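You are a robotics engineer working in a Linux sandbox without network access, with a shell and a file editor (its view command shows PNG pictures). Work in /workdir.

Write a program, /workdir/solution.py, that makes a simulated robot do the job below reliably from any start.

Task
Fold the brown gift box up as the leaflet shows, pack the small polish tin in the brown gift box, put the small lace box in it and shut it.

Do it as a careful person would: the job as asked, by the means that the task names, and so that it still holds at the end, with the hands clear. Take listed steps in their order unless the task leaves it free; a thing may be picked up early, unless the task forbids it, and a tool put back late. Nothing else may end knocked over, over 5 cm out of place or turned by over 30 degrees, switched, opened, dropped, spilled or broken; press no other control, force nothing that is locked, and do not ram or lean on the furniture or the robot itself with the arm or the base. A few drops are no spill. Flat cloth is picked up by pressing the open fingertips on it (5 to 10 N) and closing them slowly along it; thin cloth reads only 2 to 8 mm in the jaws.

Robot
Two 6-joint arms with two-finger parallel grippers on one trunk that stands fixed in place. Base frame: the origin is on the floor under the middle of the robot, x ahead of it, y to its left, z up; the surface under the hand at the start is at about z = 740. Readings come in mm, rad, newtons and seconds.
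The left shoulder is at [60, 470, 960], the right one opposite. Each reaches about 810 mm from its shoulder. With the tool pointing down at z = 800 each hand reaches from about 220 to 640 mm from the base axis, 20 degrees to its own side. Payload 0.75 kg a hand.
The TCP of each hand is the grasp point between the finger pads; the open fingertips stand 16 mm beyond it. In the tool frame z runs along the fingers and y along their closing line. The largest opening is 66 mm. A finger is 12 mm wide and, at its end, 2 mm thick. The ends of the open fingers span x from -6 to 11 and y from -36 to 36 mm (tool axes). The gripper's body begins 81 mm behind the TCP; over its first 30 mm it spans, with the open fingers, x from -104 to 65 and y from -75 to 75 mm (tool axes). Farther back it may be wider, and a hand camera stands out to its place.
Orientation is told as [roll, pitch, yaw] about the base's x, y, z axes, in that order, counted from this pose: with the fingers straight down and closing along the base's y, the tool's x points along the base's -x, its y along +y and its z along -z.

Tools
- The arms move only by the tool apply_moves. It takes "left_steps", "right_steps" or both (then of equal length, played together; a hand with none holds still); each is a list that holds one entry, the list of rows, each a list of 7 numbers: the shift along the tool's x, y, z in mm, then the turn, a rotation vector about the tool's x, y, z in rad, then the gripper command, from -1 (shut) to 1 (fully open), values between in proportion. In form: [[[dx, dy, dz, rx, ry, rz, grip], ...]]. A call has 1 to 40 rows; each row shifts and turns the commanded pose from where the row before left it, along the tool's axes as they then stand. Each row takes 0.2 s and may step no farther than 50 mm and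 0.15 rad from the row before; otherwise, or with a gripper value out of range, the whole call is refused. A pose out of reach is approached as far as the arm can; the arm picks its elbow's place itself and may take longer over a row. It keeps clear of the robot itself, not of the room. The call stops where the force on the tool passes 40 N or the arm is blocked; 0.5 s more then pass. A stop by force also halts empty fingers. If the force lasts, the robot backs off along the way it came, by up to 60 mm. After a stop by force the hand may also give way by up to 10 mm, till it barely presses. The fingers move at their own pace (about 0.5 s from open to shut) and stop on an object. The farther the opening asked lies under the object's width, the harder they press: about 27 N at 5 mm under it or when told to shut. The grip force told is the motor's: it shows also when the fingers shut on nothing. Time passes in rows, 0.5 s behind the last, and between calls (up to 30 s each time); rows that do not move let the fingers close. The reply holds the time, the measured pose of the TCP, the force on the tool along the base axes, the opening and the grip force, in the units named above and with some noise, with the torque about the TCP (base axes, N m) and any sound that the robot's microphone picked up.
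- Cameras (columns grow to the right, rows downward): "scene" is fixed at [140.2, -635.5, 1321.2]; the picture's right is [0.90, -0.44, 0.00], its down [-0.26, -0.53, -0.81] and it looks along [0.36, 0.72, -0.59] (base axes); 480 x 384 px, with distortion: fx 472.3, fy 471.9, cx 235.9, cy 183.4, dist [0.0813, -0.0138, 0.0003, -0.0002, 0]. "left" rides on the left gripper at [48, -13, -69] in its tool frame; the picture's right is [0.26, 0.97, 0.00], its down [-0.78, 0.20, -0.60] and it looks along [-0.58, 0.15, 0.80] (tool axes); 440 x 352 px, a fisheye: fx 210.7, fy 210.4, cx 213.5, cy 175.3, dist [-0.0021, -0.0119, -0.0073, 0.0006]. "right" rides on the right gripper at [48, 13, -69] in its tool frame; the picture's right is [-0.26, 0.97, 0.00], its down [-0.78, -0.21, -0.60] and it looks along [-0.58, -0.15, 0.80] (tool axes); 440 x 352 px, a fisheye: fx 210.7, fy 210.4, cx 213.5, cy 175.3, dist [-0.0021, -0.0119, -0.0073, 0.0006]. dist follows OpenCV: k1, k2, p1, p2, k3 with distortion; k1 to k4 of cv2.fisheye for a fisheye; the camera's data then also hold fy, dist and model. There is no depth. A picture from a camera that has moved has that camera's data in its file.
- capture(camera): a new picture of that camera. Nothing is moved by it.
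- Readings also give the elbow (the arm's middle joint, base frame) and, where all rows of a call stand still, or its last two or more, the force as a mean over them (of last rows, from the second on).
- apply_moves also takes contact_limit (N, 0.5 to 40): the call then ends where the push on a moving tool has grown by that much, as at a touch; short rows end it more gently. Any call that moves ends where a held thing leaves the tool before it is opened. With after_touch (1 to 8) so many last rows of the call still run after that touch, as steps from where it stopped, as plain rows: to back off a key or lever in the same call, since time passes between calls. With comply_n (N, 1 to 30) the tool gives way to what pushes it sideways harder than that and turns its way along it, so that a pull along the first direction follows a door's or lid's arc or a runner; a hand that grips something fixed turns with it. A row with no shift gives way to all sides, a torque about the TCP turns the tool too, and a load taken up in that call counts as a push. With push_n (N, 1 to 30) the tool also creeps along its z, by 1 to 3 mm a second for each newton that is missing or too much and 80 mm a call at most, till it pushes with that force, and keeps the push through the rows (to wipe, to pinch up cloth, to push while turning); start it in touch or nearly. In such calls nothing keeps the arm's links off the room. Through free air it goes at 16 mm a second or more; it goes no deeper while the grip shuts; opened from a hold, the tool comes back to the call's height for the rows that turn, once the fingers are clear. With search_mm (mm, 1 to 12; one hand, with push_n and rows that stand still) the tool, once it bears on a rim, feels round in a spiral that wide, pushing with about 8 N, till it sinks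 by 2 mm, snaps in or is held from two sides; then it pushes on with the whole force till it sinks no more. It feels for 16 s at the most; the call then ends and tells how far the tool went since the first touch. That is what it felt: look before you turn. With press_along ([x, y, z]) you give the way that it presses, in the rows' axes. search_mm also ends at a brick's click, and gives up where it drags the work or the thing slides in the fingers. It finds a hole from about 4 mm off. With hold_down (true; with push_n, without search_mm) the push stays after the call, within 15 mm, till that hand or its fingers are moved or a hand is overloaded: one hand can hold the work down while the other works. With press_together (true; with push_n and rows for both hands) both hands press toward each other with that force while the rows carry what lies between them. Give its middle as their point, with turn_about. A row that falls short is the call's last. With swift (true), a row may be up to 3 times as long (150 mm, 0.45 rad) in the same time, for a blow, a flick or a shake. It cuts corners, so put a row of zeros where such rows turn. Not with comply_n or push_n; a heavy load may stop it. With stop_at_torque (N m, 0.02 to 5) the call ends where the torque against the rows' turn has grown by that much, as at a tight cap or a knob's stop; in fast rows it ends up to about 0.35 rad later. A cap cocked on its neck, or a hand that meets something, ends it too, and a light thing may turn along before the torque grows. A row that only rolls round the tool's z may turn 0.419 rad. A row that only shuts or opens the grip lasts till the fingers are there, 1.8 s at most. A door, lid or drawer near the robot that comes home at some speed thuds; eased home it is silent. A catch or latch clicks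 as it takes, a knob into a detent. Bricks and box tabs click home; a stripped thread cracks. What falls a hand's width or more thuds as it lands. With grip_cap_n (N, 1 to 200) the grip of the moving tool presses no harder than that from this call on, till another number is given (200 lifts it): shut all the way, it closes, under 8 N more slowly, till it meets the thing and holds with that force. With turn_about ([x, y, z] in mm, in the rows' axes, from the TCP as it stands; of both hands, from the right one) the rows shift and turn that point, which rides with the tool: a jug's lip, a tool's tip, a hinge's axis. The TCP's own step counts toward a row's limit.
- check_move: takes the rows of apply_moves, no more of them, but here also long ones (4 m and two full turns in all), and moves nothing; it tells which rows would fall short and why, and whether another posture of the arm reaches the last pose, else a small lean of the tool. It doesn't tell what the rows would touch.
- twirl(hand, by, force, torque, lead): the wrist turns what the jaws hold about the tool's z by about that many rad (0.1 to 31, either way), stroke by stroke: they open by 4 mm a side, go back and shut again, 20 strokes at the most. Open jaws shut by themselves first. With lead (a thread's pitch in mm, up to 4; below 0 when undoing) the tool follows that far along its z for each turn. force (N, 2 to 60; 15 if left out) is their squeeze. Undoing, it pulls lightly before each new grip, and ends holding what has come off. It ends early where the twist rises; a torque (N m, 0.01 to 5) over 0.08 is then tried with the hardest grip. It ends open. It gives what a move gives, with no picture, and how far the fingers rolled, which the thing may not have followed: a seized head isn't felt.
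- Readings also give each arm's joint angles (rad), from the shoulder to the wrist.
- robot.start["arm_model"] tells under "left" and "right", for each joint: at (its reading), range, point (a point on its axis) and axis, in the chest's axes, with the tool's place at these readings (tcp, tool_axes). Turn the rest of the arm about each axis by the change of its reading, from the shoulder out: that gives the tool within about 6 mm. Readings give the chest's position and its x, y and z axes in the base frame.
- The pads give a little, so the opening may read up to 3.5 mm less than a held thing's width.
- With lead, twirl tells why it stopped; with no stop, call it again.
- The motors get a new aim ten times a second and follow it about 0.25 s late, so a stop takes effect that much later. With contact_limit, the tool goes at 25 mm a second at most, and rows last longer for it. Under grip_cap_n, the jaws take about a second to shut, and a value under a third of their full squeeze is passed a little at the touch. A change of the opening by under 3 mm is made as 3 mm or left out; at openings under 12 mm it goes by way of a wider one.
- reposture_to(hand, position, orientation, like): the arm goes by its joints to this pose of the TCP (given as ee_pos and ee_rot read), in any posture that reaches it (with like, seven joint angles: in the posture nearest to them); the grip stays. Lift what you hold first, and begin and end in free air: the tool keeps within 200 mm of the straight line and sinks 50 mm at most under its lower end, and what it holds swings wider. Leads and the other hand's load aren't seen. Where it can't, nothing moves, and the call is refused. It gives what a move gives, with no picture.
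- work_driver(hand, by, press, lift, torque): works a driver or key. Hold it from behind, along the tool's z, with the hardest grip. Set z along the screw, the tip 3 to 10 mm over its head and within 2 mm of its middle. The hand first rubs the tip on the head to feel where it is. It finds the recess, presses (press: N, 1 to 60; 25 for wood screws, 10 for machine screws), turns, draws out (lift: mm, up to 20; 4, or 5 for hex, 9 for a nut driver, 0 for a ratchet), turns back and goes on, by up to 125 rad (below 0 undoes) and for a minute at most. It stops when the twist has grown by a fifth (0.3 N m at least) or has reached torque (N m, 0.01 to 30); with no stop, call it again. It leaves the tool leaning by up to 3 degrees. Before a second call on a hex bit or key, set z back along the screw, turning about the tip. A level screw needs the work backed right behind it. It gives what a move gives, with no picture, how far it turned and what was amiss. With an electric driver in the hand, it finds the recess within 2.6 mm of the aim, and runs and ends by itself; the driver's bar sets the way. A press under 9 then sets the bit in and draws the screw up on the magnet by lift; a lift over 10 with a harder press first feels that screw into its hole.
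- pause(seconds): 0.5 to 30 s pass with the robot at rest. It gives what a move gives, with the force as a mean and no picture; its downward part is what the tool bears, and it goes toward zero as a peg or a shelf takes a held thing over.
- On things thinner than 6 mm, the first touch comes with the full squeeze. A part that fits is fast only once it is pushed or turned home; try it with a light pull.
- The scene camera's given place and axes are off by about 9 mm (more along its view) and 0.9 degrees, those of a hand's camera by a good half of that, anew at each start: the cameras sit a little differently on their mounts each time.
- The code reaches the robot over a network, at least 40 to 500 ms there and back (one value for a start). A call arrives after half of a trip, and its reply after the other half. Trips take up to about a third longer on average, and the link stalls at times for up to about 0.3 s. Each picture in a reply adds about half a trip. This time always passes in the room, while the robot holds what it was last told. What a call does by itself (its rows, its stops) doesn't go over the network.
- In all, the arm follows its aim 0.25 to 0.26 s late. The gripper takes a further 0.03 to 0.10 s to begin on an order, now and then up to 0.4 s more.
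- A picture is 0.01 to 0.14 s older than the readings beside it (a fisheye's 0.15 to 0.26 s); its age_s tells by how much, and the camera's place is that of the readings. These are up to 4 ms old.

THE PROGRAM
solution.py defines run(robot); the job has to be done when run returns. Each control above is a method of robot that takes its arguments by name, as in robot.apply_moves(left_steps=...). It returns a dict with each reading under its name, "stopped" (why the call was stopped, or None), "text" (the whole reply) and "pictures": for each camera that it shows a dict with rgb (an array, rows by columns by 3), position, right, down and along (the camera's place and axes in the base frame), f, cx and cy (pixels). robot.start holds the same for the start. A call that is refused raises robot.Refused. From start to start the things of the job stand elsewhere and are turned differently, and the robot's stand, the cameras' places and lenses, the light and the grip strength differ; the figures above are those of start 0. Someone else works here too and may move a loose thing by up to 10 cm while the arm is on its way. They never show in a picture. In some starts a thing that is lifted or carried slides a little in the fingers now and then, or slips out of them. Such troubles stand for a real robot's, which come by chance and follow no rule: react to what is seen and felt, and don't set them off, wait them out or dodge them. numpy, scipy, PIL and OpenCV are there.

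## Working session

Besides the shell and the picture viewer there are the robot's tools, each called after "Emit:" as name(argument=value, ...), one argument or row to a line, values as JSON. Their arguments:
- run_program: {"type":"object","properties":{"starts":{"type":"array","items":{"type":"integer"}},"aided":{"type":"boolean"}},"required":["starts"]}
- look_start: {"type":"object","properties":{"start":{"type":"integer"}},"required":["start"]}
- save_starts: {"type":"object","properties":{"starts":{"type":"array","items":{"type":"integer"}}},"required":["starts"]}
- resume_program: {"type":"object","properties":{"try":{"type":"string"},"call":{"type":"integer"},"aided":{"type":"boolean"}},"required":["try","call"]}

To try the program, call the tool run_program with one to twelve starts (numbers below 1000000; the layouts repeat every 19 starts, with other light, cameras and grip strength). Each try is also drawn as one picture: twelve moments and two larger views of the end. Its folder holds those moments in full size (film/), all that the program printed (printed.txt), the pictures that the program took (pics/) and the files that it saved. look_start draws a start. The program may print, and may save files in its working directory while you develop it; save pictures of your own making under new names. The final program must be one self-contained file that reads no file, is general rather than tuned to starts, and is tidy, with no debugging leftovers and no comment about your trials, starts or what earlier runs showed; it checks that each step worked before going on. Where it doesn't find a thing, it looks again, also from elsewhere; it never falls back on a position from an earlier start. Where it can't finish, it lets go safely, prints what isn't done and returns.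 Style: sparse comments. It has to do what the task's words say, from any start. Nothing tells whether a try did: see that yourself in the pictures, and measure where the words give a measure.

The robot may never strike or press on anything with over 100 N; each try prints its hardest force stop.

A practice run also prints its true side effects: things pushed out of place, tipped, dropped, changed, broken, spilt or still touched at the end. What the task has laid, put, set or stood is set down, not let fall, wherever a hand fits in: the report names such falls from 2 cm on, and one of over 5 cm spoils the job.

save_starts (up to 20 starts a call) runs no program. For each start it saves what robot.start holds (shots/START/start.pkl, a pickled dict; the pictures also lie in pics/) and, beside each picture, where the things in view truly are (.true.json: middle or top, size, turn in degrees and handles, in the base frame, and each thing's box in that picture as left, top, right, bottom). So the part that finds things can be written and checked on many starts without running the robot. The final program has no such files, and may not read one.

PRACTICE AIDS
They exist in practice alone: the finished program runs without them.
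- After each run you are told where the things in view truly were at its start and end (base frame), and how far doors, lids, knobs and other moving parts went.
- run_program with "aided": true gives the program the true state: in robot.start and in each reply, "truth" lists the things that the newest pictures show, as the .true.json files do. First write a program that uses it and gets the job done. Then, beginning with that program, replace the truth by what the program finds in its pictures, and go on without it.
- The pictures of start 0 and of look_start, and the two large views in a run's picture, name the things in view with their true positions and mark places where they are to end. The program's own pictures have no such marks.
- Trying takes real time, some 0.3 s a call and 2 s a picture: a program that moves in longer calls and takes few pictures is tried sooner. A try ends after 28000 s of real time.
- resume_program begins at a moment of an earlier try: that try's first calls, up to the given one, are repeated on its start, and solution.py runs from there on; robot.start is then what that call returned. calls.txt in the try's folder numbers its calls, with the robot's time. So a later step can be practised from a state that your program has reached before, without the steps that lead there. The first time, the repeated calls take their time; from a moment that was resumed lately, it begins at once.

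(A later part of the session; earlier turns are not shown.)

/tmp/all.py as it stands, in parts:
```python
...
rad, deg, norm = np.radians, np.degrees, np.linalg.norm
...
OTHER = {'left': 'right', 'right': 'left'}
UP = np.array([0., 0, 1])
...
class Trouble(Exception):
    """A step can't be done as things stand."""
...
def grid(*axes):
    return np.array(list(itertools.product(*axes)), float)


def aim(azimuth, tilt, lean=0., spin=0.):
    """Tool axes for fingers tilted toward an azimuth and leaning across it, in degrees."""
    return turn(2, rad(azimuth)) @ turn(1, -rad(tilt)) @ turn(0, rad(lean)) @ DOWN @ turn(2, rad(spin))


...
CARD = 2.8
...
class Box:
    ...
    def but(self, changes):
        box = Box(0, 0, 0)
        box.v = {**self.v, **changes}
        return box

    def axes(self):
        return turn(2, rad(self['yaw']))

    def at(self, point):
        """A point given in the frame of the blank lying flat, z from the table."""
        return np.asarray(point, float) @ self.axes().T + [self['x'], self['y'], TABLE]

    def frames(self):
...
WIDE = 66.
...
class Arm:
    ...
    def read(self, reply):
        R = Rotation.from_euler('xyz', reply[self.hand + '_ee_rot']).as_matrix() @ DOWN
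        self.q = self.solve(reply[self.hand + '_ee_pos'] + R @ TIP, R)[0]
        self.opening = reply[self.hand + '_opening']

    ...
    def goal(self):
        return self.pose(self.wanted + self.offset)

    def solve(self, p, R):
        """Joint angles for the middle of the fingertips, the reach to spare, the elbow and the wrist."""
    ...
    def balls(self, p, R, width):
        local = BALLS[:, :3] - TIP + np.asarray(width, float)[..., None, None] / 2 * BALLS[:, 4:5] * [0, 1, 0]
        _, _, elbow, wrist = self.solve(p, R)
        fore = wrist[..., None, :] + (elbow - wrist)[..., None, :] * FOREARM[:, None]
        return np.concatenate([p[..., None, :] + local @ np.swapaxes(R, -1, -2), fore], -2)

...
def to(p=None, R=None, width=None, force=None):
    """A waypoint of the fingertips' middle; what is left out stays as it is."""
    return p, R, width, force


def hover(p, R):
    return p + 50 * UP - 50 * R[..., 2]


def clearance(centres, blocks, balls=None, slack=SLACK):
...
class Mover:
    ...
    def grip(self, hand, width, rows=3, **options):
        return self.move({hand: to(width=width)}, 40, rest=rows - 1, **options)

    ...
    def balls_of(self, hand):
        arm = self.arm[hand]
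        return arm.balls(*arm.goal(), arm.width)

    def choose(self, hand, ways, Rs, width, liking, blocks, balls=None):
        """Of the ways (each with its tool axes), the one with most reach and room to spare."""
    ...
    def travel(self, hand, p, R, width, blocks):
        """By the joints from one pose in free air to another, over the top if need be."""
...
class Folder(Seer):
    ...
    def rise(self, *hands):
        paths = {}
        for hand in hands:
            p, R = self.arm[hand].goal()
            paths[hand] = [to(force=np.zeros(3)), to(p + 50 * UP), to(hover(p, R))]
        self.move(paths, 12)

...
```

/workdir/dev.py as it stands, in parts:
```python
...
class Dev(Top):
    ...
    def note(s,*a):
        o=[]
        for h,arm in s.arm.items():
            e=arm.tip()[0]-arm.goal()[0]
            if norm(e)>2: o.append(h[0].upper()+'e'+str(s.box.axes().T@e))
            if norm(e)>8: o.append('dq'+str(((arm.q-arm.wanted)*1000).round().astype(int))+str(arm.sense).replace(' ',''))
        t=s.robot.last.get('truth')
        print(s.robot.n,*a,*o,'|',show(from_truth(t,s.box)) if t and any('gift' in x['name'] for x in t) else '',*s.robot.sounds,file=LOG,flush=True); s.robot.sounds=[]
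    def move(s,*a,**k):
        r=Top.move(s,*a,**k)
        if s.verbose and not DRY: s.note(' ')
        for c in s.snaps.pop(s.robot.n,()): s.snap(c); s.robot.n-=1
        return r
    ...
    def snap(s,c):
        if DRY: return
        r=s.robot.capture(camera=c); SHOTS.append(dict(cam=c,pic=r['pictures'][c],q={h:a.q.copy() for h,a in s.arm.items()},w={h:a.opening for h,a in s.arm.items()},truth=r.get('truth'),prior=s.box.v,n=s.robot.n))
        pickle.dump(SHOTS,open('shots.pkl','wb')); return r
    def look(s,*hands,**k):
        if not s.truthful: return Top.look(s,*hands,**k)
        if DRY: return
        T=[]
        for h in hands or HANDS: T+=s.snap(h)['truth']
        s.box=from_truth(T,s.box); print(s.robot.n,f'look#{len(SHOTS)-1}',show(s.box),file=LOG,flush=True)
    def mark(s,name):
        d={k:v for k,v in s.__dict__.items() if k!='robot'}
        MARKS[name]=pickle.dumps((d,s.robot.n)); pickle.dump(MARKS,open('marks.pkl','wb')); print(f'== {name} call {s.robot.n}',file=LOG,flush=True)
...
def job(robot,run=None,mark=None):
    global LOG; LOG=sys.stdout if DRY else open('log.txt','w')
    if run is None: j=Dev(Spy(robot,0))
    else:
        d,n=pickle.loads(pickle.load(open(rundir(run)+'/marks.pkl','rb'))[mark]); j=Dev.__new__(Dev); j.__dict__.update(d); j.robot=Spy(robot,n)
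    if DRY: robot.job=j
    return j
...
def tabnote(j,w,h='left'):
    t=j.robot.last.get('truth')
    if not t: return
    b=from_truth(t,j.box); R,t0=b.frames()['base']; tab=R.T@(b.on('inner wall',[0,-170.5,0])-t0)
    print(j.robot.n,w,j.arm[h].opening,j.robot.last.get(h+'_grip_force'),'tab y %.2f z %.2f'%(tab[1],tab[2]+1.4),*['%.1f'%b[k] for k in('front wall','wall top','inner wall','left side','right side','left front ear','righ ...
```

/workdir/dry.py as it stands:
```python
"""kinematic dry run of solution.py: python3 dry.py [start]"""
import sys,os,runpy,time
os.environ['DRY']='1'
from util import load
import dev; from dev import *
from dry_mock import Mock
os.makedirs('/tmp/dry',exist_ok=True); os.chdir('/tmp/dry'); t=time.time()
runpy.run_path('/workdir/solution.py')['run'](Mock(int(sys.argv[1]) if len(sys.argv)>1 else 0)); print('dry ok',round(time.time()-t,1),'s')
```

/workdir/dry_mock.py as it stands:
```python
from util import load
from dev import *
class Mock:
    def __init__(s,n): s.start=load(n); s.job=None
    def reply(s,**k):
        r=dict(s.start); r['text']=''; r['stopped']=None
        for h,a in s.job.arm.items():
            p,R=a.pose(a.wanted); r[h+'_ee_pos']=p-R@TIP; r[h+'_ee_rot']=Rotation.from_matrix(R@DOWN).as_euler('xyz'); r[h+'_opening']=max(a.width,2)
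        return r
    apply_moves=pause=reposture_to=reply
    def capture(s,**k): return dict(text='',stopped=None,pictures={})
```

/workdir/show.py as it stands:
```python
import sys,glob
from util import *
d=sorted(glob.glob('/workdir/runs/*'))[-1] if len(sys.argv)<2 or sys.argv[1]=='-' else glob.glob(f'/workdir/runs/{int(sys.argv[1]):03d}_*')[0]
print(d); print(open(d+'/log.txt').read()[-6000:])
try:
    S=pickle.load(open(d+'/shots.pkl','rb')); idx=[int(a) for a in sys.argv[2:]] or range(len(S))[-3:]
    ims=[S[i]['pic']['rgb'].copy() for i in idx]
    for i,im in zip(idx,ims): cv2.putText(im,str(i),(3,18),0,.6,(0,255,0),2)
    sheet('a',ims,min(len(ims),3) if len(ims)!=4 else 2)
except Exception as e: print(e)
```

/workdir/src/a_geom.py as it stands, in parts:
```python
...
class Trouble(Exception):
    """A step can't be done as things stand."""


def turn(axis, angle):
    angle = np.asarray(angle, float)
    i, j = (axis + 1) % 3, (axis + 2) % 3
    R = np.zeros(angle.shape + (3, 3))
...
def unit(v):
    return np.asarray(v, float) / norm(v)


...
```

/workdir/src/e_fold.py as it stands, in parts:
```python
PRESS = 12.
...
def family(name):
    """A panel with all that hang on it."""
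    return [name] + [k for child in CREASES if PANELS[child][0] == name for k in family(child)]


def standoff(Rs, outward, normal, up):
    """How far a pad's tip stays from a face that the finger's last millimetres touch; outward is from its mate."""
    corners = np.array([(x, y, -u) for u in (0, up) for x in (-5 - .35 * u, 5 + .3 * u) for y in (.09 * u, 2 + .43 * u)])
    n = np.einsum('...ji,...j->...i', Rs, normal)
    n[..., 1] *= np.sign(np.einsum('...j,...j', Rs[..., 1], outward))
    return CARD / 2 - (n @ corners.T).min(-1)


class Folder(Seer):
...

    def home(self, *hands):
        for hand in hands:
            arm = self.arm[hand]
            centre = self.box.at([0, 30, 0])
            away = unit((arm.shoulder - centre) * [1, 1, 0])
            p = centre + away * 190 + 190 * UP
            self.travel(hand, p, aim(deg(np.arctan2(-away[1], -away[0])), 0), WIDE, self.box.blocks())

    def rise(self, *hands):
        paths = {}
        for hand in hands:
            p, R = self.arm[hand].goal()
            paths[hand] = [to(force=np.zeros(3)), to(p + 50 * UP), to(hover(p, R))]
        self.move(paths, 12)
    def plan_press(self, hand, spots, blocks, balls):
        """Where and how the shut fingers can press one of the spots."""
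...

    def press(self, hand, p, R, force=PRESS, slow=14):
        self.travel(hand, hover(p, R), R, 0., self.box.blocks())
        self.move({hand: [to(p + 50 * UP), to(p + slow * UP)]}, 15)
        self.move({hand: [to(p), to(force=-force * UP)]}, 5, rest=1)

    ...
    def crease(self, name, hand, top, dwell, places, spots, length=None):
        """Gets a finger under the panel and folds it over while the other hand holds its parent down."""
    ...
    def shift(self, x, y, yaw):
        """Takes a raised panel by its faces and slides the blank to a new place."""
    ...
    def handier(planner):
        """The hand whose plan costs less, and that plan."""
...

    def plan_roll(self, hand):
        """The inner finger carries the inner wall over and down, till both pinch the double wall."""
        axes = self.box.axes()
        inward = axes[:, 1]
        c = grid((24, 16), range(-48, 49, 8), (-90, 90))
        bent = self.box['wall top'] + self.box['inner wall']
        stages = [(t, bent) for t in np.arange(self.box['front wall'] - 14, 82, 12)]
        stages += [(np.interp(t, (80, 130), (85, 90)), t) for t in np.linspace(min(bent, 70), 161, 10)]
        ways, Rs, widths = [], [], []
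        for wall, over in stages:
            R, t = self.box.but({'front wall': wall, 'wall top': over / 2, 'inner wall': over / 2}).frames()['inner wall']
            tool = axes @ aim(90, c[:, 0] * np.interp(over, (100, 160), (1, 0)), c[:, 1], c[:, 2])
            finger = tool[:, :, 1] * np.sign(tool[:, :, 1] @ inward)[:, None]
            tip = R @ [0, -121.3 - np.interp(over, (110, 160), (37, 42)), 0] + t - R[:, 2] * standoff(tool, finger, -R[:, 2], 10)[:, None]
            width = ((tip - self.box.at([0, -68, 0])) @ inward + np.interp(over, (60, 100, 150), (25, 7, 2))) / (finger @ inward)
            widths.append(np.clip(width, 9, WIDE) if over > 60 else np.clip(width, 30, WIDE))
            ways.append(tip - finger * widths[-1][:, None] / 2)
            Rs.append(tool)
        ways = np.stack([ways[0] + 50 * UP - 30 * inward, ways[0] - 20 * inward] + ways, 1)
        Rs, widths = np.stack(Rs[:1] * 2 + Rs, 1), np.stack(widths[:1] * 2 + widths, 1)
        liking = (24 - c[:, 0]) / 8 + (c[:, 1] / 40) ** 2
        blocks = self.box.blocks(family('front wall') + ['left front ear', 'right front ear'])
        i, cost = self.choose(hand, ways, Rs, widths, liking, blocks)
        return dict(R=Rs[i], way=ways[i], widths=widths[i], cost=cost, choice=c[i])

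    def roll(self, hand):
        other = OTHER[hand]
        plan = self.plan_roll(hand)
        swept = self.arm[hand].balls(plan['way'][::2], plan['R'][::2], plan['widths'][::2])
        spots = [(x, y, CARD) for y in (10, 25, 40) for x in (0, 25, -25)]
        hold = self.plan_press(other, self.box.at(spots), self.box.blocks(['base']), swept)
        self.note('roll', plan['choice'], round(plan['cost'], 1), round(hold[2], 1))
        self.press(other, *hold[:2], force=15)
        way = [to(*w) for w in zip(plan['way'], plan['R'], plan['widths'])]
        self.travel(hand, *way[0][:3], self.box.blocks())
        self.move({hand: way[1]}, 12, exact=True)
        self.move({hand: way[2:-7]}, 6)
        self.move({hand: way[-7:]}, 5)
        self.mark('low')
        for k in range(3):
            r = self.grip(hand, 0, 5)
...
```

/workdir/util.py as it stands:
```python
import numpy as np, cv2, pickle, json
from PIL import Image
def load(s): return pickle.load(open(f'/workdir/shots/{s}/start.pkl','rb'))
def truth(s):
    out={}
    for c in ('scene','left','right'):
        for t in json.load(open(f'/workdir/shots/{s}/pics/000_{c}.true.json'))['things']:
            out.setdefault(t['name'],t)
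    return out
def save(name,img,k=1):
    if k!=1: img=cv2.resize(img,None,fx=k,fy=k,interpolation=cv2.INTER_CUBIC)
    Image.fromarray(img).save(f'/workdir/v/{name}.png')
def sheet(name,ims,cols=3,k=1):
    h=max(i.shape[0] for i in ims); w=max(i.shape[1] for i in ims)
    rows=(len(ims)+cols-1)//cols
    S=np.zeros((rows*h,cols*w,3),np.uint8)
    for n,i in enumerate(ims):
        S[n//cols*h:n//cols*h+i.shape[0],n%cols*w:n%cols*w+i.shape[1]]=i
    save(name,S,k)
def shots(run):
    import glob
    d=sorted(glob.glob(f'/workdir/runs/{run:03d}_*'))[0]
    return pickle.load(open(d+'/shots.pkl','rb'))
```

Emit:
resume_program(
  try="035_start0",
  call=205,
  aided=true,
)

```text
start 0: the program ran to its end; ended at 531 s after 10 calls; force stops 0; side effects: care box roll is still touched; picture: runs/039_start0/film.png
truly, at the start (base frame, mm): brown gift box middle [395.0, 29.0, 741.0], turned 175.0 degrees; small polish tin middle [316.0, 283.0, 749.0], turned -86.0 degrees; brown gift box inside top [395.0, 28.0, 743.0], turned 175.0 degrees; small lace box middle [538.0, 285.0, 749.0], turned -131.0 degrees; shoe cream jar middle [378.0, 455.0, 766.0], turned -85.0 degrees; shoe cream jar middle [463.0, 455.0, 766.0], turned -100.0 degrees; brown gift box right back ear middle [277.0, -50.0, 741.0], turned to 0.0 degrees (shut 90.0, open 0.0); brown gift box right side middle [285.0, 40.0, 741.0], turned to 0.0 degrees (shut 90.0, open 0.0); shoe cream jar middle [548.0, 455.0, 766.0], turned -70.0 degrees; brown gift box back wall middle [387.0, -61.0, 741.0], turned to -0.0 degrees (shut 90.0, open 0.0); brown gift box right lid wing middle [279.0, -140.0, 741.0], turned to 0.0 degrees (shut 90.0, open 0.0); foot rest middle [403.0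, 540.0, 753.0], turned 0.0 degrees; brown gift box lid middle [379.0, -146.0, 741.0], turned to -0.0 degrees (shut 90.0, open 0.0); brown gift box right front ear middle [293.0, 132.0, 741.0], turned to -0.0 degrees (shut 90.0, open 0.0); brown gift box inner wall middle [408.0, 174.0, 741.0], turned to -0.0 degrees (shut 90.0, open 0.0); thumb nut middle [528.0, 540.0, 747.0], turned 0.0 degrees
truly, at the end (base frame, mm): brown gift box middle [428.0, -4.0, 742.0], turned -163.0 degrees; small polish tin middle [316.0, 283.0, 749.0], turned -86.0 degrees; brown gift box inside top [428.0, -6.0, 743.0], turned -163.0 degrees; small lace box middle [538.0, 285.0, 749.0], turned -131.0 degrees; brown gift box front wall middle [404.0, 73.0, 761.0], turned to 54.8 degrees (shut 90.0, open 0.0); brown gift box inner wall middle [407.0, 65.0, 796.0], turned to 66.8 degrees (shut 90.0, open 0.0); brown gift box wall top middle [400.0, 86.0, 784.0], turned to 37.1 degrees (shut 90.0, open 0.0); brown gift box left front ear middle [466.0, 75.0, 768.0], turned to 88.4 degrees (shut 90.0, open 0.0); brown gift box right front ear middle [354.0, 40.0, 766.0], turned to 89.4 degrees (shut 90.0, open 0.0); brown gift box left side middle [513.0, 22.0, 766.0], turned to 84.5 degrees (shut 90.0, open 0.0); brown gift box right side middle [344.0, -30.0, 766.0], turned to 88.2 degrees (shut 90.0, open 0.0); brown gift box left back ear middle [507.0, -51.0, 768.0], turned to 80.2 degrees (shut 90.0, open 0.0); brown gift box right back ear middle [389.0, -82.0, 766.0], turned to 89.5 degrees (shut 90.0, open 0.0); brown gift box back wall middle [454.0, -91.0, 742.0], turned to -0.0 degrees (shut 90.0, open 0.0); brown gift box lid middle [479.0, -170.0, 759.0], turned to 16.2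 degrees (shut 90.0, open 0.0); brown gift box left lid wing middle [575.0, -144.0, 759.0], turned to 0.0 degrees (shut 90.0, open 0.0)
truly, parts that move: brown gift box right back ear turns from 90 (shut) to 0 (open) degrees: 0 at the start, 0 to 89.6 on the way, 89.5 at the end; brown gift box right side turns from 90 (shut) to 0 (open) degrees: 0 at the start, 0 to 88.3 on the way, 88.2 at the end; brown gift box back wall turns from 90 (shut) to 0 (open) degrees: -0 at the start, -0 to -0 on the way, -0 at the end; brown gift box right lid wing turns from 90 (shut) to 0 (open) degrees: 0 at the start, 0 to 0.1 on the way, 0.1 at the end; brown gift box lid turns from 90 (shut) to 0 (open) degrees: -0 at the start, -0 to 16.2 on the way, 16.2 at the end; brown gift box right front ear turns from 90 (shut) to 0 (open) degrees: -0 at the start, -0 to 89.4 on the way, 89.4 at the end; brown gift box inner wall turns from 90 (shut) to 0 (open) degrees: -0 at the start, -0 to 112.1 on the way, 66.8 at the end; brown gift box front wall turns from 90 (shut) to 0 (open) degrees: 90.4 at the start, 54.8 to 90.4 on the way, 54.8 at the end
```

```bash
cd /workdir && python3 show.py - | cut -c1-220
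```

```text
/workdir/runs/039_start0
[[-0.9 -0.1 -0.4]
 [-0.1  1.  -0. ]
 [ 0.4  0.  -0.9]]
206 over Le[-1.7  0.5  4.7] | x=425.3 y=3.8 yaw=194.9 fw=90 wt=68 iw=112 lid=16 lf=6 rs=88 rfe=89 rbe=90 ls=88 lfe=92 lbe=80
207 6 8.4 24.0 tab y -60.48 z 2.74 90.4 67.9 112.1 88.3 88.3 91.9 89.4 -0.0
207 on Le[-1.7  0.6  4.7] Re[ 1.4  1.7 -2.4] | x=425.4 y=3.7 yaw=194.9 fw=90 wt=68 iw=112 lid=16 lf=6 rs=88 rfe=89 rbe=90 ls=88 lfe=92 lbe=80
209 12 8.4 24.0 tab y -60.47 z 2.74 90.3 68.0 112.0 88.3 88.2 91.9 89.4 0.0
210 18 8.4 23.7 tab y -60.47 z 2.74 90.3 68.0 112.0 88.3 88.1 91.9 89.4 0.1
211 cap3 9.1 4.5 tab y -60.40 z 2.78 90.1 67.8 112.1 88.2 88.1 91.9 89.4 0.1
212 24 9.1 4.6 tab y -60.40 z 2.78 90.1 67.8 112.1 88.2 88.1 91.9 89.4 0.1
212 on Le[-1.3  1.   4.5] Re[  5.5   6.7 -11.8] dq[  6  14   4 -32  17   3][000101] | x=425.4 y=3.2 yaw=194.7 fw=90 wt=68 iw=112 lid=16 lf=6 rs=88 rfe=89 rbe=90 ls=88 lfe=92 lbe=80
213 open 26.2 0.8 tab y -48.29 z 5.55 89.0 60.2 104.9 87.6 87.4 91.9 89.4 -0.0
214 up 26.2 1.3 tab y -41.06 z 9.05 88.3 56.6 99.1 87.3 88.2 91.9 89.4 -0.0
215 open 45.2 0.2 tab y -48.27 z 65.17 54.8 37.1 66.8 84.5 88.2 91.9 89.4 0.0
```

```bash
cd /workdir && ls runs/039_start0/film | head -20; python3 - <<'E'
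from util import *
import glob
S=shots(39)
f=sorted(glob.glob('/workdir/runs/039_start0/film/*'))
sheet('a',[cv2.resize(S[0]['pic']['rgb'],None,fx=1.8,fy=1.8,interpolation=cv2.INTER_CUBIC),np.array(Image.open(f[-3]).convert('RGB'))],2)
E
```

```text
00_513s.png
01_513s.png
02_513s.png
03_513s.png
04_513s.png
05_513s.png
06_531s.png
07_531s.png
08_531s.png
09_531s.png
10_531s.png
11_531s.png
```

View /workdir/v/a.png

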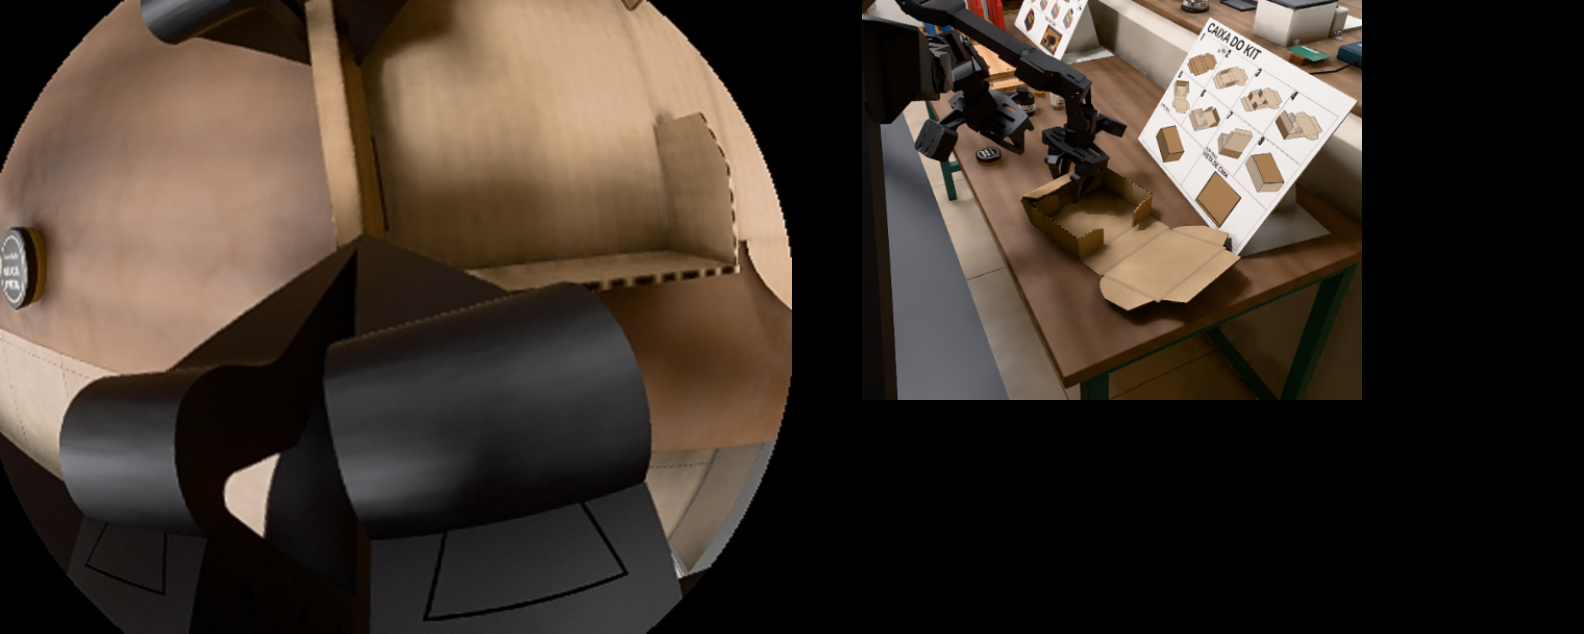

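```bash
cd /workdir && cat > solution.py <<'E'
import sys; sys.path.insert(0,'/workdir')
from dev import *
@guarded
def run(robot):
    j=job(robot,35,'top'); h='left'; a=j.arm[h]; o='right'; j.verbose=False
    n=lambda w: tabnote(j,w)
    p,R=j.arm[o].goal(); A=j.box.axes(); y=A[:,1]
    j.move({o:[to(force=0*UP),to(p+25*UP)]},5)
    Rs=[A@aim(0,32,0,s) for s in(90,-90)]
    print([(j.arm[o].solve(p,R)[1],clearance(j.arm[o].balls(p,R,0.),j.fixtures,j.balls_of(h))) for R in Rs],file=sys.modules['dev'].LOG)
    R=max(Rs,key=lambda R:j.arm[o].solve(p,R)[1])
    j.move({o:[to(p+25*UP+3*y,R),to(p+10*UP+3*y)]},10,rest=1,exact=True); j.note('over')
    j.move({o:[to(p+3*y-1*UP),to(force=-6*UP)]},5,rest=2); n(6); j.note('on'); j.snap(o)
    for f in(12,):
        j.move({o:to(force=-f*UP)},5,rest=2); n(f)
    j.grip(h,0,6,grip_cap_n=3); n('cap3')
    for f in(16,20,24):
        j.move({o:to(force=-f*UP)},5,rest=2); n(f); j.note('on')
    j.grip(h,26,4,grip_cap_n=200); n('open')
    j.rise(o); n('up')
    j.grip(h,45,4); n('open')
E
python3 dry.py | tail -12
```

```text
  File "/workdir/dev.py", line 79, in run
    try: f(robot)
         ~^^^^^^^
  File "/workdir/solution.py", line 12, in run
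    j.move({o:[to(p+25*UP+3*y,R),to(p+10*UP+3*y)]},10,rest=1,exact=True); j.note('over')
    ~~~~~~^^^^^^^^^^^^^^^^^^^^^^^^^^^^^^^^^^^^^^^^^^^^^^^^^^^^^^^^^^^^^^
  File "/workdir/dev.py", line 42, in move
    r=Top.move(s,*a,**k)
  File "/tmp/all.py", line 335, in move
    raise Trouble(f'out of the {h} arm\'s reach')
dev.Trouble: out of the right arm's reach
dry ok 0.0 s
```

```bash
cd /workdir && cat > solution.py <<'E'
import sys; sys.path.insert(0,'/workdir')
from dev import *
@guarded
def run(robot):
    j=job(robot,35,'top'); h='left'; a=j.arm[h]; o='right'; j.verbose=False
    n=lambda w: tabnote(j,w)
    p,R=j.arm[o].goal(); A=j.box.axes(); y=A[:,1]
    j.move({o:[to(force=0*UP),to(p+25*UP)]},5)
    Rs=[A@aim(0,t,0,s) for s in(90,-90,55,-55,125,-125) for t in(25,32)]
    sc=[(round(float(j.arm[o].solve(p,R)[1])),round(float(clearance(j.arm[o].balls(p,R,0.),j.fixtures,j.balls_of(h))))) for R in Rs]
    print(sc,file=sys.modules['dev'].LOG)
    R=[R for R,s in zip(Rs,sc) if min(s)>0][0]
    j.move({o:[to(p+25*UP+3*y,R),to(p+10*UP+3*y)]},10,rest=1,exact=True); j.note('over')
    j.move({o:[to(p+3*y-1*UP),to(force=-6*UP)]},5,rest=2); n(6); j.note('on'); j.snap(o)
    for f in(12,):
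        j.move({o:to(force=-f*UP)},5,rest=2); n(f)
    j.grip(h,0,6,grip_cap_n=3); n('cap3')
    for f in(16,20,24):
        j.move({o:to(force=-f*UP)},5,rest=2); n(f); j.note('on')
    j.grip(h,26,4,grip_cap_n=200); n('open')
    j.rise(o); n('up')
    j.grip(h,45,4); n('open')
E
python3 dry.py | head -12
```

```text
[(-61, -47), (-78, -58), (-57, -48), (-74, -59), (-59, -46), (-77, -58), (-56, -46), (-73, -59), (-62, -48), (-79, -58), (-58, -49), (-76, -58)]
Traceback (most recent call last):
  File "/workdir/dev.py", line 79, in run
    try: f(robot)
         ~^^^^^^^
  File "/workdir/solution.py", line 12, in run
    R=[R for R,s in zip(Rs,sc) if min(s)>0][0]
      ~~~~~~~~~~~~~~~~~~~~~~~~~~~~~~~~~~~~~^^^
IndexError: list index out of range
dry ok 0.0 s
```

```bash
cd /workdir && sed -i 's/A@aim(0,t,0,s)/A@aim(180,t,0,s)/' solution.py && python3 dry.py | head -12
```

```text
[(67, 16), (28, 23), (62, 16), (76, 23), (66, 14), (80, 20), (62, 12), (76, 19), (31, 14), (81, 21), (64, 14), (77, 20)]
Traceback (most recent call last):
  File "/workdir/dev.py", line 79, in run
    try: f(robot)
         ~^^^^^^^
  File "/workdir/solution.py", line 13, in run
    j.move({o:[to(p+25*UP+3*y,R),to(p+10*UP+3*y)]},10,rest=1,exact=True); j.note('over')
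    ~~~~~~^^^^^^^^^^^^^^^^^^^^^^^^^^^^^^^^^^^^^^^^^^^^^^^^^^^^^^^^^^^^^^
  File "/workdir/dev.py", line 42, in move
    r=Top.move(s,*a,**k)
  File "/tmp/all.py", line 335, in move
    raise Trouble(f'out of the {h} arm\'s reach')
```

```bash
cd /workdir && sed -i 's/for s in(90,-90,55,-55,125,-125)/for s in(-90,55,-55,125,-125)/' solution.py && python3 dry.py | head -12
```

```text
[(62, 16), (76, 23), (66, 14), (80, 20), (62, 12), (76, 19), (31, 14), (81, 21), (64, 14), (77, 20)]
207 over | 
208 on | 
211 on | 
212 on | 
213 on | 
dry ok 0.0 s
```

Emit:
resume_program(
  try="035_start0",
  call=205,
  aided=true,
)

```text
start 0: the program ran to its end; ended at 540 s after 14 calls; force stops 0; side effects: none; picture: runs/040_start0/film.png
truly, at the start (base frame, mm): brown gift box middle [395.0, 29.0, 741.0], turned 175.0 degrees; small polish tin middle [316.0, 283.0, 749.0], turned -86.0 degrees; brown gift box inside top [395.0, 28.0, 743.0], turned 175.0 degrees; small lace box middle [538.0, 285.0, 749.0], turned -131.0 degrees; shoe cream jar middle [378.0, 455.0, 766.0], turned -85.0 degrees; shoe cream jar middle [463.0, 455.0, 766.0], turned -100.0 degrees; brown gift box right back ear middle [277.0, -50.0, 741.0], turned to 0.0 degrees (shut 90.0, open 0.0); brown gift box right side middle [285.0, 40.0, 741.0], turned to 0.0 degrees (shut 90.0, open 0.0); shoe cream jar middle [548.0, 455.0, 766.0], turned -70.0 degrees; brown gift box back wall middle [387.0, -61.0, 741.0], turned to -0.0 degrees (shut 90.0, open 0.0); brown gift box right lid wing middle [279.0, -140.0, 741.0], turned to 0.0 degrees (shut 90.0, open 0.0); foot rest middle [403.0, 540.0, 753.0], turned 0.0 degrees; brown gift box lid middle [379.0, -146.0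, 741.0], turned to -0.0 degrees (shut 90.0, open 0.0); brown gift box right front ear middle [293.0, 132.0, 741.0], turned to -0.0 degrees (shut 90.0, open 0.0); brown gift box inner wall middle [408.0, 174.0, 741.0], turned to -0.0 degrees (shut 90.0, open 0.0); thumb nut middle [528.0, 540.0, 747.0], turned 0.0 degrees
truly, at the end (base frame, mm): brown gift box middle [423.0, 2.0, 742.0], turned -165.0 degrees; small polish tin middle [316.0, 283.0, 749.0], turned -86.0 degrees; brown gift box inside top [424.0, 0.0, 743.0], turned -165.0 degrees; brown gift box front wall middle [406.0, 66.0, 766.0], turned to 89.4 degrees (shut 90.0, open 0.0); brown gift box inner wall middle [408.0, 59.0, 766.0], turned to 91.9 degrees (shut 90.0, open 0.0); brown gift box wall top middle [407.0, 63.0, 790.0], turned to 87.2 degrees (shut 90.0, open 0.0); brown gift box left side middle [507.0, 25.0, 766.0], turned to 89.1 degrees (shut 90.0, open 0.0); brown gift box right side middle [339.0, -21.0, 766.0], turned to 89.1 degrees (shut 90.0, open 0.0); brown gift box left back ear middle [499.0, -48.0, 766.0], turned to 80.3 degrees (shut 90.0, open 0.0); brown gift box right back ear middle [382.0, -75.0, 766.0], turned to 89.6 degrees (shut 90.0, open 0.0); brown gift box back wall middle [447.0, -86.0, 742.0], turned to -0.1 degrees (shut 90.0, open 0.0); brown gift box lid middle [469.0, -166.0, 758.0], turned to 15.7 degrees (shut 90.0, open 0.0); brown gift box left lid wing middle [566.0, -143.0, 759.0], turned to 0.0 degrees (shut 90.0, open 0.0); brown gift box right lid wing middle [373.0, -195.0, 759.0], turned to 0.1 degrees (shut 90.0, open 0.0); leaflet middle [719.0, -6.0, 873.0], turned -97.0 degrees; brown gift box lid flap middle [489.0, -241.0, 782.0],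 turned to 5.5 degrees (shut 90.0, open 0.0)
truly, parts that move: brown gift box right back ear turns from 90 (shut) to 0 (open) degrees: 0 at the start, 0 to 89.6 on the way, 89.6 at the end; brown gift box right side turns from 90 (shut) to 0 (open) degrees: 0 at the start, 0 to 89.1 on the way, 89.1 at the end; brown gift box back wall turns from 90 (shut) to 0 (open) degrees: -0 at the start, -0.1 to -0 on the way, -0.1 at the end; brown gift box right lid wing turns from 90 (shut) to 0 (open) degrees: 0 at the start, 0 to 0.1 on the way, 0.1 at the end; brown gift box lid turns from 90 (shut) to 0 (open) degrees: -0 at the start, -0 to 15.7 on the way, 15.7 at the end; brown gift box right front ear turns from 90 (shut) to 0 (open) degrees: -0 at the start, -0 to 90.1 on the way, 89.6 at the end; brown gift box inner wall turns from 90 (shut) to 0 (open) degrees: -0 at the start, -0 to 112.1 on the way, 91.9 at the end; brown gift box front wall turns from 90 (shut) to 0 (open) degrees: 90.4 at the start, 89.4 to 90.6 on the way, 89.4 at the end
```

```bash
cd /workdir && python3 show.py - | cut -c1-220
```

```text
/workdir/runs/040_start0
[(62, 16), (76, 23), (66, 14), (80, 20), (62, 12), (76, 19), (31, 14), (81, 21), (64, 14), (77, 20)]
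209 over Le[-1.8  0.7  4.7] | x=425.4 y=3.6 yaw=194.8 fw=90 wt=68 iw=112 lid=16 lf=5 rs=88 rfe=89 rbe=90 ls=88 lfe=92 lbe=80
210 6 8.4 23.9 tab y -60.48 z 2.74 90.4 67.9 112.1 88.3 88.3 91.9 89.4 0.0
210 on Le[-1.8  0.7  4.7] | x=425.4 y=3.6 yaw=194.8 fw=90 wt=68 iw=112 lid=16 lf=6 rs=88 rfe=89 rbe=90 ls=88 lfe=92 lbe=80
212 12 8.4 23.6 tab y -60.47 z 2.72 90.5 68.0 112.0 88.3 88.3 91.9 90.0 0.0
213 cap3 9.1 5.0 tab y -60.45 z 2.18 90.5 73.0 107.2 88.5 88.5 91.9 90.0 -0.0
214 16 9.1 2.4 tab y -60.44 z 1.39 90.5 80.0 100.4 88.8 88.8 91.9 90.0 -0.0 heard: click, click
214 on Le[-0.6  1.3  3.6] Re[ 2.8  2.2 -3. ] | x=424.8 y=2.8 yaw=194.9 fw=90 wt=80 iw=100 lid=16 lf=6 rs=89 rfe=90 rbe=90 ls=89 lfe=92 lbe=80
215 20 9.1 2.6 tab y -60.43 z 1.29 90.5 80.9 99.5 88.9 88.9 91.9 90.0 0.2
215 on Le[-0.6  1.4  3.2] Re[ 2.9  2.4 -3.1] | x=424.6 y=2.8 yaw=195.0 fw=90 wt=81 iw=100 lid=16 lf=6 rs=89 rfe=90 rbe=90 ls=89 lfe=92 lbe=80
216 24 9.1 2.6 tab y -60.48 z 1.00 90.5 83.5 97.0 89.0 89.0 91.9 90.0 0.1
216 on Le[-0.2  1.6  1.9] Re[ 3.2  2.8 -3.3] | x=424.5 y=2.5 yaw=195.0 fw=90 wt=84 iw=97 lid=16 lf=6 rs=89 rfe=90 rbe=90 ls=89 lfe=92 lbe=80
217 open 26.2 0.1 tab y -59.24 z 0.57 90.6 87.0 92.1 89.1 89.1 91.9 90.1 -0.0
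218 up 26.2 0.1 tab y -59.23 z 0.71 89.4 87.2 91.9 89.1 89.1 91.9 89.6 0.0
219 open 45.2 0.1 tab y -59.23 z 0.71 89.4 87.2 91.9 89.1 89.1 91.9 89.6 0.0
```

```bash
cd /workdir
python3 - <<'E'
import re
s=open('/workdir/src/e_fold.py').read()
a=s.index("    def plan_roll(self, hand):")
s=s[:a]+'''    def plan_roll(self, hand):
        """The inner finger carries the inner wall over and down, till both pinch the double wall."""
        axes = self.box.axes()
        inward = axes[:, 1]
        c = grid((24, 16), range(-48, 49, 8), (-90, 90), (0, 20, -20))
        bent = self.box['wall top'] + self.box['inner wall']
        stages = [(t, bent) for t in np.arange(self.box['front wall'] - 14, 82, 12)]
        stages += [(np.interp(t, (80, 130), (85, 90)), t) for t in np.linspace(min(bent, 70), 161, 10)]
        ways, Rs, widths = [], [], []
        for wall, over in stages:
            R, t = self.box.but({'front wall': wall, 'wall top': over * .6, 'inner wall': over * .4}).frames()['inner wall']
            tool = axes @ aim(90, c[:, 0] * np.interp(over, (100, 160), (1, 0)), c[:, 1], c[:, 2])
            finger = tool[:, :, 1] * np.sign(tool[:, :, 1] @ inward)[:, None]
            tip = R @ [0, -121.3 - np.interp(over, (110, 160), (37, 41)), 0] + t + c[:, 3:] * axes[:, 0]
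            tip -= R[:, 2] * standoff(tool, finger, -R[:, 2], 10)[:, None]
            width = ((tip - self.box.at([0, -68, 0])) @ inward + np.interp(over, (60, 100, 150), (25, 7, 2))) / (finger @ inward)
            widths.append(np.clip(width, 9, WIDE) if over > 60 else np.clip(width, 30, WIDE))
            ways.append(tip - finger * widths[-1][:, None] / 2)
            Rs.append(tool)
        ways = np.stack([ways[0] + 50 * UP - 30 * inward, ways[0] - 20 * inward] + ways, 1)
        Rs, widths = np.stack(Rs[:1] * 2 + Rs, 1), np.stack(widths[:1] * 2 + widths, 1)
        liking = (24 - c[:, 0]) / 8 + (c[:, 1] / 40) ** 2 + abs(c[:, 3]) / 100
        blocks = self.box.blocks(family('front wall') + ['left front ear', 'right front ear'])
        i, cost = self.choose(hand, ways, Rs, widths, liking, blocks)
        swept = self.arm[hand].balls(ways[i, ::2], Rs[i, ::2], widths[i, ::2])
        spots = [(x, y, CARD) for y in (10, 25, 40) for x in (0, 25, -25)]
        hold = self.plan_press(OTHER[hand], self.box.at(spots), self.box.blocks(['base']), swept)
        seat = self.plan_seat(OTHER[hand], swept[-1])
        return dict(way=[to(*w) for w in zip(ways[i], Rs[i], widths[i])], hold=hold[:2], cost=cost + hold[2] + seat[2], choice=c[i])

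    def plan_seat(self, hand, balls):
        """A press on the wall's top, with the fingertips lying across it."""
        box = self.box.but({'front wall': 90, 'wall top': 70, 'inner wall': 110})
        c = grid((0, 180), (10, 20, 30, 38), (0, 10, -10), (90, -90, 60, -60, 120, -120), (50, -50, 62, -62, 72, -72))
        Rs = box.axes() @ aim(*c[:, :4].T)
        p = box.at(np.c_[c[:, 4], 0 * c[:, 4] - 61, 53 + 5 * abs(Rs[:, 2, 0])])
        liking = c[:, 1] / 40 + abs(c[:, 2]) / 15 + abs(abs(c[:, 3]) - 90) / 40
        blocks = box.blocks(family('front wall') + ['left front ear', 'right front ear'])
        i, cost = self.choose(hand, np.stack([p, p + 50 * UP, hover(p, Rs)], 1), Rs, 0., liking, blocks, balls)
        return p[i], Rs[i], cost

    def roll(self):
        """Rolls the inner wall over the ears and presses its tabs into the floor."""
        hand, plan = self.handier(self.plan_roll)
        other, arm, way = OTHER[hand], self.arm[hand], plan['way']
        self.note('roll', hand, plan['choice'], round(plan['cost'], 1))
        self.press(other, *plan['hold'], force=15)
        self.travel(hand, *way[0][:3], self.box.blocks())
        self.move({hand: way[1]}, 12, exact=True)
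        self.move({hand: way[2:-9]}, 6)
        self.move({hand: way[-9:-6]}, 5)
        self.move({hand: [w for w in way[-6:] for _ in range(2)]}, 3)
        self.grip(hand, 0, 5)
        self.note('pinched', arm.opening)
        if arm.opening > 12:
            raise Trouble('the inner wall sticks')
        self.rise(other)
        p, R = arm.tip()
        inward = R[:, 1] * np.sign(R[:, 1] @ self.box.axes()[:, 1])
        centre = p + inward * 63.3 - self.box.axes()[:, 0] * (self.box.axes()[:, 0] @ (p - self.box.at([0, 0, 0])))
        self.box = self.box.but({'x': centre[0], 'y': centre[1], 'yaw': deg(np.arctan2(-inward[0], inward[1])) % 360,
                                 'front wall': 90, 'wall top': 90, 'inner wall': 90})
        self.note('from pinch', self.box['x'], self.box['y'], self.box['yaw'])
        p, R, _ = self.plan_seat(other, self.balls_of(hand))
        self.press(other, p, R, 12, exact=True)
        self.grip(hand, 0, 5, grip_cap_n=3)
        self.move({other: to(force=-23 * UP)}, 5, rest=3)
        self.grip(hand, 30, 4, grip_cap_n=200)
        self.note('seated')
        self.rise(other)
        self.rise(hand)
        self.home(hand, other)
        self.look()
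'''
s=s.replace('''    def press(self, hand, p, R, force=PRESS, slow=14):
        self.travel(hand, hover(p, R), R, 0., self.box.blocks())
        self.move({hand: [to(p + 50 * UP), to(p + slow * UP)]}, 15)
''','''    def press(self, hand, p, R, force=PRESS, slow=14, exact=False):
        self.travel(hand, hover(p, R), R, 0., self.box.blocks())
        self.move({hand: [to(p + 50 * UP), to(p + slow * UP)]}, 15, exact=exact)
''')
open('/workdir/src/e_fold.py','w').write(s)
E
cat > solution.py <<'E'
import sys; sys.path.insert(0,'/workdir')
from dev import *
@guarded
def run(robot):
    j=job(robot,29,'front'); j.verbose=True
    j.roll(); j.mark('rolled'); j.verbose=False
    LID=[(x,y) for x in(0,30,-30) for y in(150,180,130)]
    j.shift(400,90,195); j.mark('C')
    j.crease('right lid wing','right',170,10,(0,-15,10),LID); j.mark('rw')
    j.crease('lid flap','right',172,20,(0,-30,30),LID); j.mark('flap')
E
python3 dry.py | cut -c1-200
```

```text
188 roll left [ 24.  -8. -90.   0.] 3.2 Le[-4.3  1.4 -0.4] | 
197 pinched 2 | 
198 from pinch 426.3356074616765 5.512984194488944 195.0932416969901 | 
204 seated | 
Traceback (most recent call last):
  File "/workdir/solution.py", line 6, in run
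    j.roll(); j.mark('rolled'); j.verbose=False
    ~~~~~~^^
  File "/tmp/all.py", line 795, in roll
    self.home(hand, other)
    ~~~~~~~~~^^^^^^^^^^^^^
  File "/tmp/all.py", line 452, in home
    self.travel(hand, p, aim(deg(np.arctan2(-away[1], -away[0])), 0), WIDE, self.box.blocks())
    ~~~~~~~~~~~^^^^^^^^^^^^^^^^^^^^^^^^^^^^^^^^^^^^^^^^^^^^^^^^^^^^^^^^^^^^^^^^^^^^^^^^^^^^^^^
  File "/tmp/all.py", line 405, in travel
    raise Trouble(f'no clear way for the {hand} hand')
dev.Trouble: no clear way for the left hand
dry ok 0.8 s
```

```bash
cd /workdir && python3 - <<'E'
s=open('/workdir/src/e_fold.py').read()
s=s.replace('''        self.rise(other)
        self.rise(hand)
        self.home(hand, other)
        self.look()
''','''        self.rise(other)
        self.home(other)
        self.rise(hand)
        self.home(hand)
        self.look()
''')
open('/workdir/src/e_fold.py','w').write(s)
E
python3 dry.py | cut -c1-200
```

```text
188 roll left [ 24.  -8. -90.   0.] 3.2 Le[-4.3  1.4 -0.4] | 
197 pinched 2 | 
198 from pinch 426.3356074616765 5.512984194488944 195.0932416969901 | 
204 seated | 
== rolled call 208
208 shift left front wall 0.0 | 
== C call 215
215 right lid wing [  0.  42.  -8. -90. -15.] 1.5 [  0.  150.    3.6] | 
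227 top | 
== rw call 233
233 lid flap [ 0. 42.  0. 90. 30.] 1.1 [  0.  150.    4.9] | 
245 top | 
Traceback (most recent call last):
  File "/workdir/solution.py", line 10, in run
    j.crease('lid flap','right',172,20,(0,-30,30),LID); j.mark('flap')
    ~~~~~~~~^^^^^^^^^^^^^^^^^^^^^^^^^^^^^^^^^^^^^^^^^^
  File "/tmp/all.py", line 571, in crease
    self.home(hand, other)
    ~~~~~~~~~^^^^^^^^^^^^^
  File "/tmp/all.py", line 452, in home
    self.travel(hand, p, aim(deg(np.arctan2(-away[1], -away[0])), 0), WIDE, self.box.blocks())
    ~~~~~~~~~~~^^^^^^^^^^^^^^^^^^^^^^^^^^^^^^^^^^^^^^^^^^^^^^^^^^^^^^^^^^^^^^^^^^^^^^^^^^^^^^^
  File "/tmp/all.py", line 405, in travel
    raise Trouble(f'no clear way for the {hand} hand')
dev.Trouble: no clear way for the right hand
dry ok 1.5 s
```

```bash
cd /workdir && python3 - <<'E'
s=open('/workdir/src/e_fold.py').read()
s=s.replace('''    def home(self, *hands):
        for hand in hands:
            arm = self.arm[hand]
            centre = self.box.at([0, 30, 0])
            away = unit((arm.shoulder - centre) * [1, 1, 0])
            p = centre + away * 190 + 190 * UP
            self.travel(hand, p, aim(deg(np.arctan2(-away[1], -away[0])), 0), WIDE, self.box.blocks())
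''','''    def home(self, *hands):
        """The hands go to where their cameras see the box; one that is hemmed in waits for the other."""
        centre, queue = self.box.at([0, 30, 0]), list(hands)
        for turns, hand in enumerate(queue):
            away = unit((self.arm[hand].shoulder - centre) * [1, 1, 0])
            R = aim(deg(np.arctan2(-away[1], -away[0])), 0)
            try:
                self.travel(hand, centre + away * 190 + 190 * UP, R, WIDE, self.box.blocks())
            except Blocked:
                if turns or len(hands) < 2:
                    raise
                queue.append(hand)
''')
open('/workdir/src/e_fold.py','w').write(s)
s=open('/workdir/src/a_geom.py').read()
s=s.replace('''    """A step can't be done as things stand."""
''','''    """A step can't be done as things stand."""


class Blocked(Trouble):
    """No pose or way was found; nothing has moved."""
''')
open('/workdir/src/a_geom.py','w').write(s)
s=open('/workdir/src/c_move.py').read()
s=s.replace("raise Trouble(f'no clear","raise Blocked(f'no clear")
open('/workdir/src/c_move.py','w').write(s)
E
python3 dry.py | cut -c1-200 | tail -4
```

```text
233 lid flap [ 0. 42.  0. 90. 30.] 1.1 [  0.  150.    4.9] | 
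245 top | 
== flap call 251
dry ok 1.6 s
```

Emit:
resume_program(
  try="029_start0",
  call=188,
  aided=true,
)

```text
start 0: the program ran to its end; ended at 502 s after 11 calls; force stops 0; side effects: care box is still touched; care box front is still touched; care box inner is still touched; picture: runs/041_start0/film.png
truly, at the start (base frame, mm): brown gift box middle [395.0, 29.0, 741.0], turned 175.0 degrees; small polish tin middle [316.0, 283.0, 749.0], turned -86.0 degrees; brown gift box inside top [395.0, 28.0, 743.0], turned 175.0 degrees; small lace box middle [538.0, 285.0, 749.0], turned -131.0 degrees; shoe cream jar middle [378.0, 455.0, 766.0], turned -85.0 degrees; shoe cream jar middle [463.0, 455.0, 766.0], turned -100.0 degrees; brown gift box right back ear middle [277.0, -50.0, 741.0], turned to 0.0 degrees (shut 90.0, open 0.0); brown gift box right side middle [285.0, 40.0, 741.0], turned to 0.0 degrees (shut 90.0, open 0.0); shoe cream jar middle [548.0, 455.0, 766.0], turned -70.0 degrees; brown gift box back wall middle [387.0, -61.0, 741.0], turned to -0.0 degrees (shut 90.0, open 0.0); brown gift box right lid wing middle [279.0, -140.0, 741.0], turned to 0.0 degrees (shut 90.0, open 0.0); foot rest middle [403.0, 540.0, 753.0], turned 0.0 degrees; brown gift box lid middle [379.0, -146.0, 741.0], turned to -0.0 degrees (shut 90.0, open 0.0); brown gift box right front ear middle [293.0, 132.0, 741.0], turned to -0.0 degrees (shut 90.0, open 0.0); brown gift box inner wall middle [408.0, 174.0, 741.0], turned to -0.0 degrees (shut 90.0, open 0.0); thumb nut middle [528.0, 540.0, 747.0], turned 0.0 degrees
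truly, at the end (base frame, mm): brown gift box middle [424.0, 10.0, 741.0], turned -165.0 degrees; small polish tin middle [316.0, 283.0, 749.0], turned -86.0 degrees; brown gift box inside top [424.0, 8.0, 743.0], turned -165.0 degrees; small lace box middle [538.0, 285.0, 749.0], turned -131.0 degrees; brown gift box inner wall middle [410.0, 61.0, 767.0], turned to 74.6 degrees (shut 90.0, open 0.0); brown gift box front wall middle [407.0, 75.0, 766.0], turned to 89.3 degrees (shut 90.0, open 0.0); brown gift box wall top middle [408.0, 71.0, 790.0], turned to 87.6 degrees (shut 90.0, open 0.0); brown gift box back wall middle [447.0, -78.0, 741.0], turned to 0.0 degrees (shut 90.0, open 0.0); brown gift box left front ear middle [463.0, 86.0, 766.0], turned to 89.6 degrees (shut 90.0, open 0.0); brown gift box left back ear middle [500.0, -40.0, 766.0], turned to 80.3 degrees (shut 90.0, open 0.0); brown gift box right back ear middle [383.0, -67.0, 765.0], turned to 89.6 degrees (shut 90.0, open 0.0); brown gift box right front ear middle [352.0, 57.0, 765.0], turned to 89.6 degrees (shut 90.0, open 0.0); brown gift box left side middle [508.0, 32.0, 766.0], turned to 89.1 degrees (shut 90.0, open 0.0); brown gift box right side middle [341.0, -12.0, 766.0], turned to 90.3 degrees (shut 90.0, open 0.0); brown gift box lid middle [469.0, -158.0, 758.0], turned to 15.4 degrees (shut 90.0, open 0.0); brown gift box left lid wing middle [566.0, -135.0, 759.0], turned to 0.0 degrees (shut 90.0, open 0.0)
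truly, parts that move: brown gift box right back ear turns from 90 (shut) to 0 (open) degrees: 0 at the start, 0 to 89.6 on the way, 89.6 at the end; brown gift box right side turns from 90 (shut) to 0 (open) degrees: 0 at the start, 0 to 90.3 on the way, 90.3 at the end; brown gift box back wall turns from 90 (shut) to 0 (open) degrees: -0 at the start, -0 to -0 on the way, 0 at the end; brown gift box right lid wing turns from 90 (shut) to 0 (open) degrees: 0 at the start, 0 to 0.1 on the way, 0.1 at the end; brown gift box lid turns from 90 (shut) to 0 (open) degrees: -0 at the start, -0 to 15.4 on the way, 15.4 at the end; brown gift box right front ear turns from 90 (shut) to 0 (open) degrees: -0 at the start, -0 to 112.7 on the way, 89.6 at the end; brown gift box inner wall turns from 90 (shut) to 0 (open) degrees: -0 at the start, -0 to 74.6 on the way, 74.6 at the end; brown gift box wall top turns from 90 (shut) to 0 (open) degrees: 1.4 at the start, 1.4 to 97.3 on the way, 87.6 at the end
```

```bash
cd /workdir; python3 show.py - | cut -c1-200
```

```text
/workdir/runs/041_start0
188 roll left [ 24.  -8. -90.   0.] 3.2 Le[-4.3  1.4 -0.4] | x=424.8 y=11.0 yaw=195.1 fw=45 lid=15 lf=6 rs=85 rfe=89 rbe=90 ls=80 lfe=92 lbe=80
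190   Le[-4.4  1.5 -0.5] | x=424.8 y=11.0 yaw=195.1 fw=45 iw=1 lid=15 lf=6 rs=85 rfe=89 rbe=90 ls=80 lfe=92 lbe=80
191   Le[-4.4  1.6 -0.6] Re[-0.2  1.2 -1.9] | x=424.7 y=10.9 yaw=195.0 fw=45 lid=15 lf=6 rs=85 rfe=89 rbe=90 ls=80 lfe=92 lbe=80
195   Re[ 0.   1.4 -1.9] | x=424.2 y=10.5 yaw=195.2 fw=45 lid=15 lf=6 rs=85 rfe=89 rbe=90 ls=80 lfe=92 lbe=80
196   Le[-0.1 -3.9 -2.8] Re[ 0.3  1.6 -1.9] | x=424.2 y=10.4 yaw=195.2 fw=81 wt=4 iw=3 lid=15 lf=6 rs=85 rfe=89 rbe=90 ls=80 lfe=92 lbe=80
197   Le[-0.8  1.5  2.3] Re[ 0.2  2.  -1.6] | x=424.3 y=10.2 yaw=195.1 fw=92 wt=26 iw=13 lid=15 lf=6 rs=84 rfe=113 rbe=90 ls=80 lfe=102 lbe=80
198   Le[-2.1  0.3  2.7] Re[ 0.4  2.1 -1.6] | x=424.1 y=10.0 yaw=194.9 fw=89 wt=97 iw=61 lid=15 lf=6 rs=90 rfe=90 rbe=90 ls=90 lfe=90 lbe=80
199   Le[-1.8  0.1  2.6] Re[ 0.5  2.2 -1.6] | x=424.1 y=9.9 yaw=194.8 fw=89 wt=88 iw=74 lid=15 lf=6 rs=90 rfe=90 rbe=90 ls=89 lfe=90 lbe=80
199 pinched 20.1 Le[-1.8  0.1  2.6] Re[ 0.5  2.2 -1.6] | x=424.1 y=9.9 yaw=194.8 fw=89 wt=88 iw=74 lid=15 lf=6 rs=90 rfe=90 rbe=90 ls=89 lfe=90 lbe=80
Traceback (most recent call last):
  File "/workdir/dev.py", line 79, in run
    try: f(robot)
         ~^^^^^^^
  File "solution.py", line 6, in run
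    j.roll(); j.mark('rolled'); j.verbose=False
    ~~~~~~^^
  File "/tmp/all.py", line 788, in roll
    raise Trouble('the inner wall sticks')
dev.Trouble: the inner wall sticks

[Errno 2] No such file or directory: '/workdir/runs/041_start0/shots.pkl'
```

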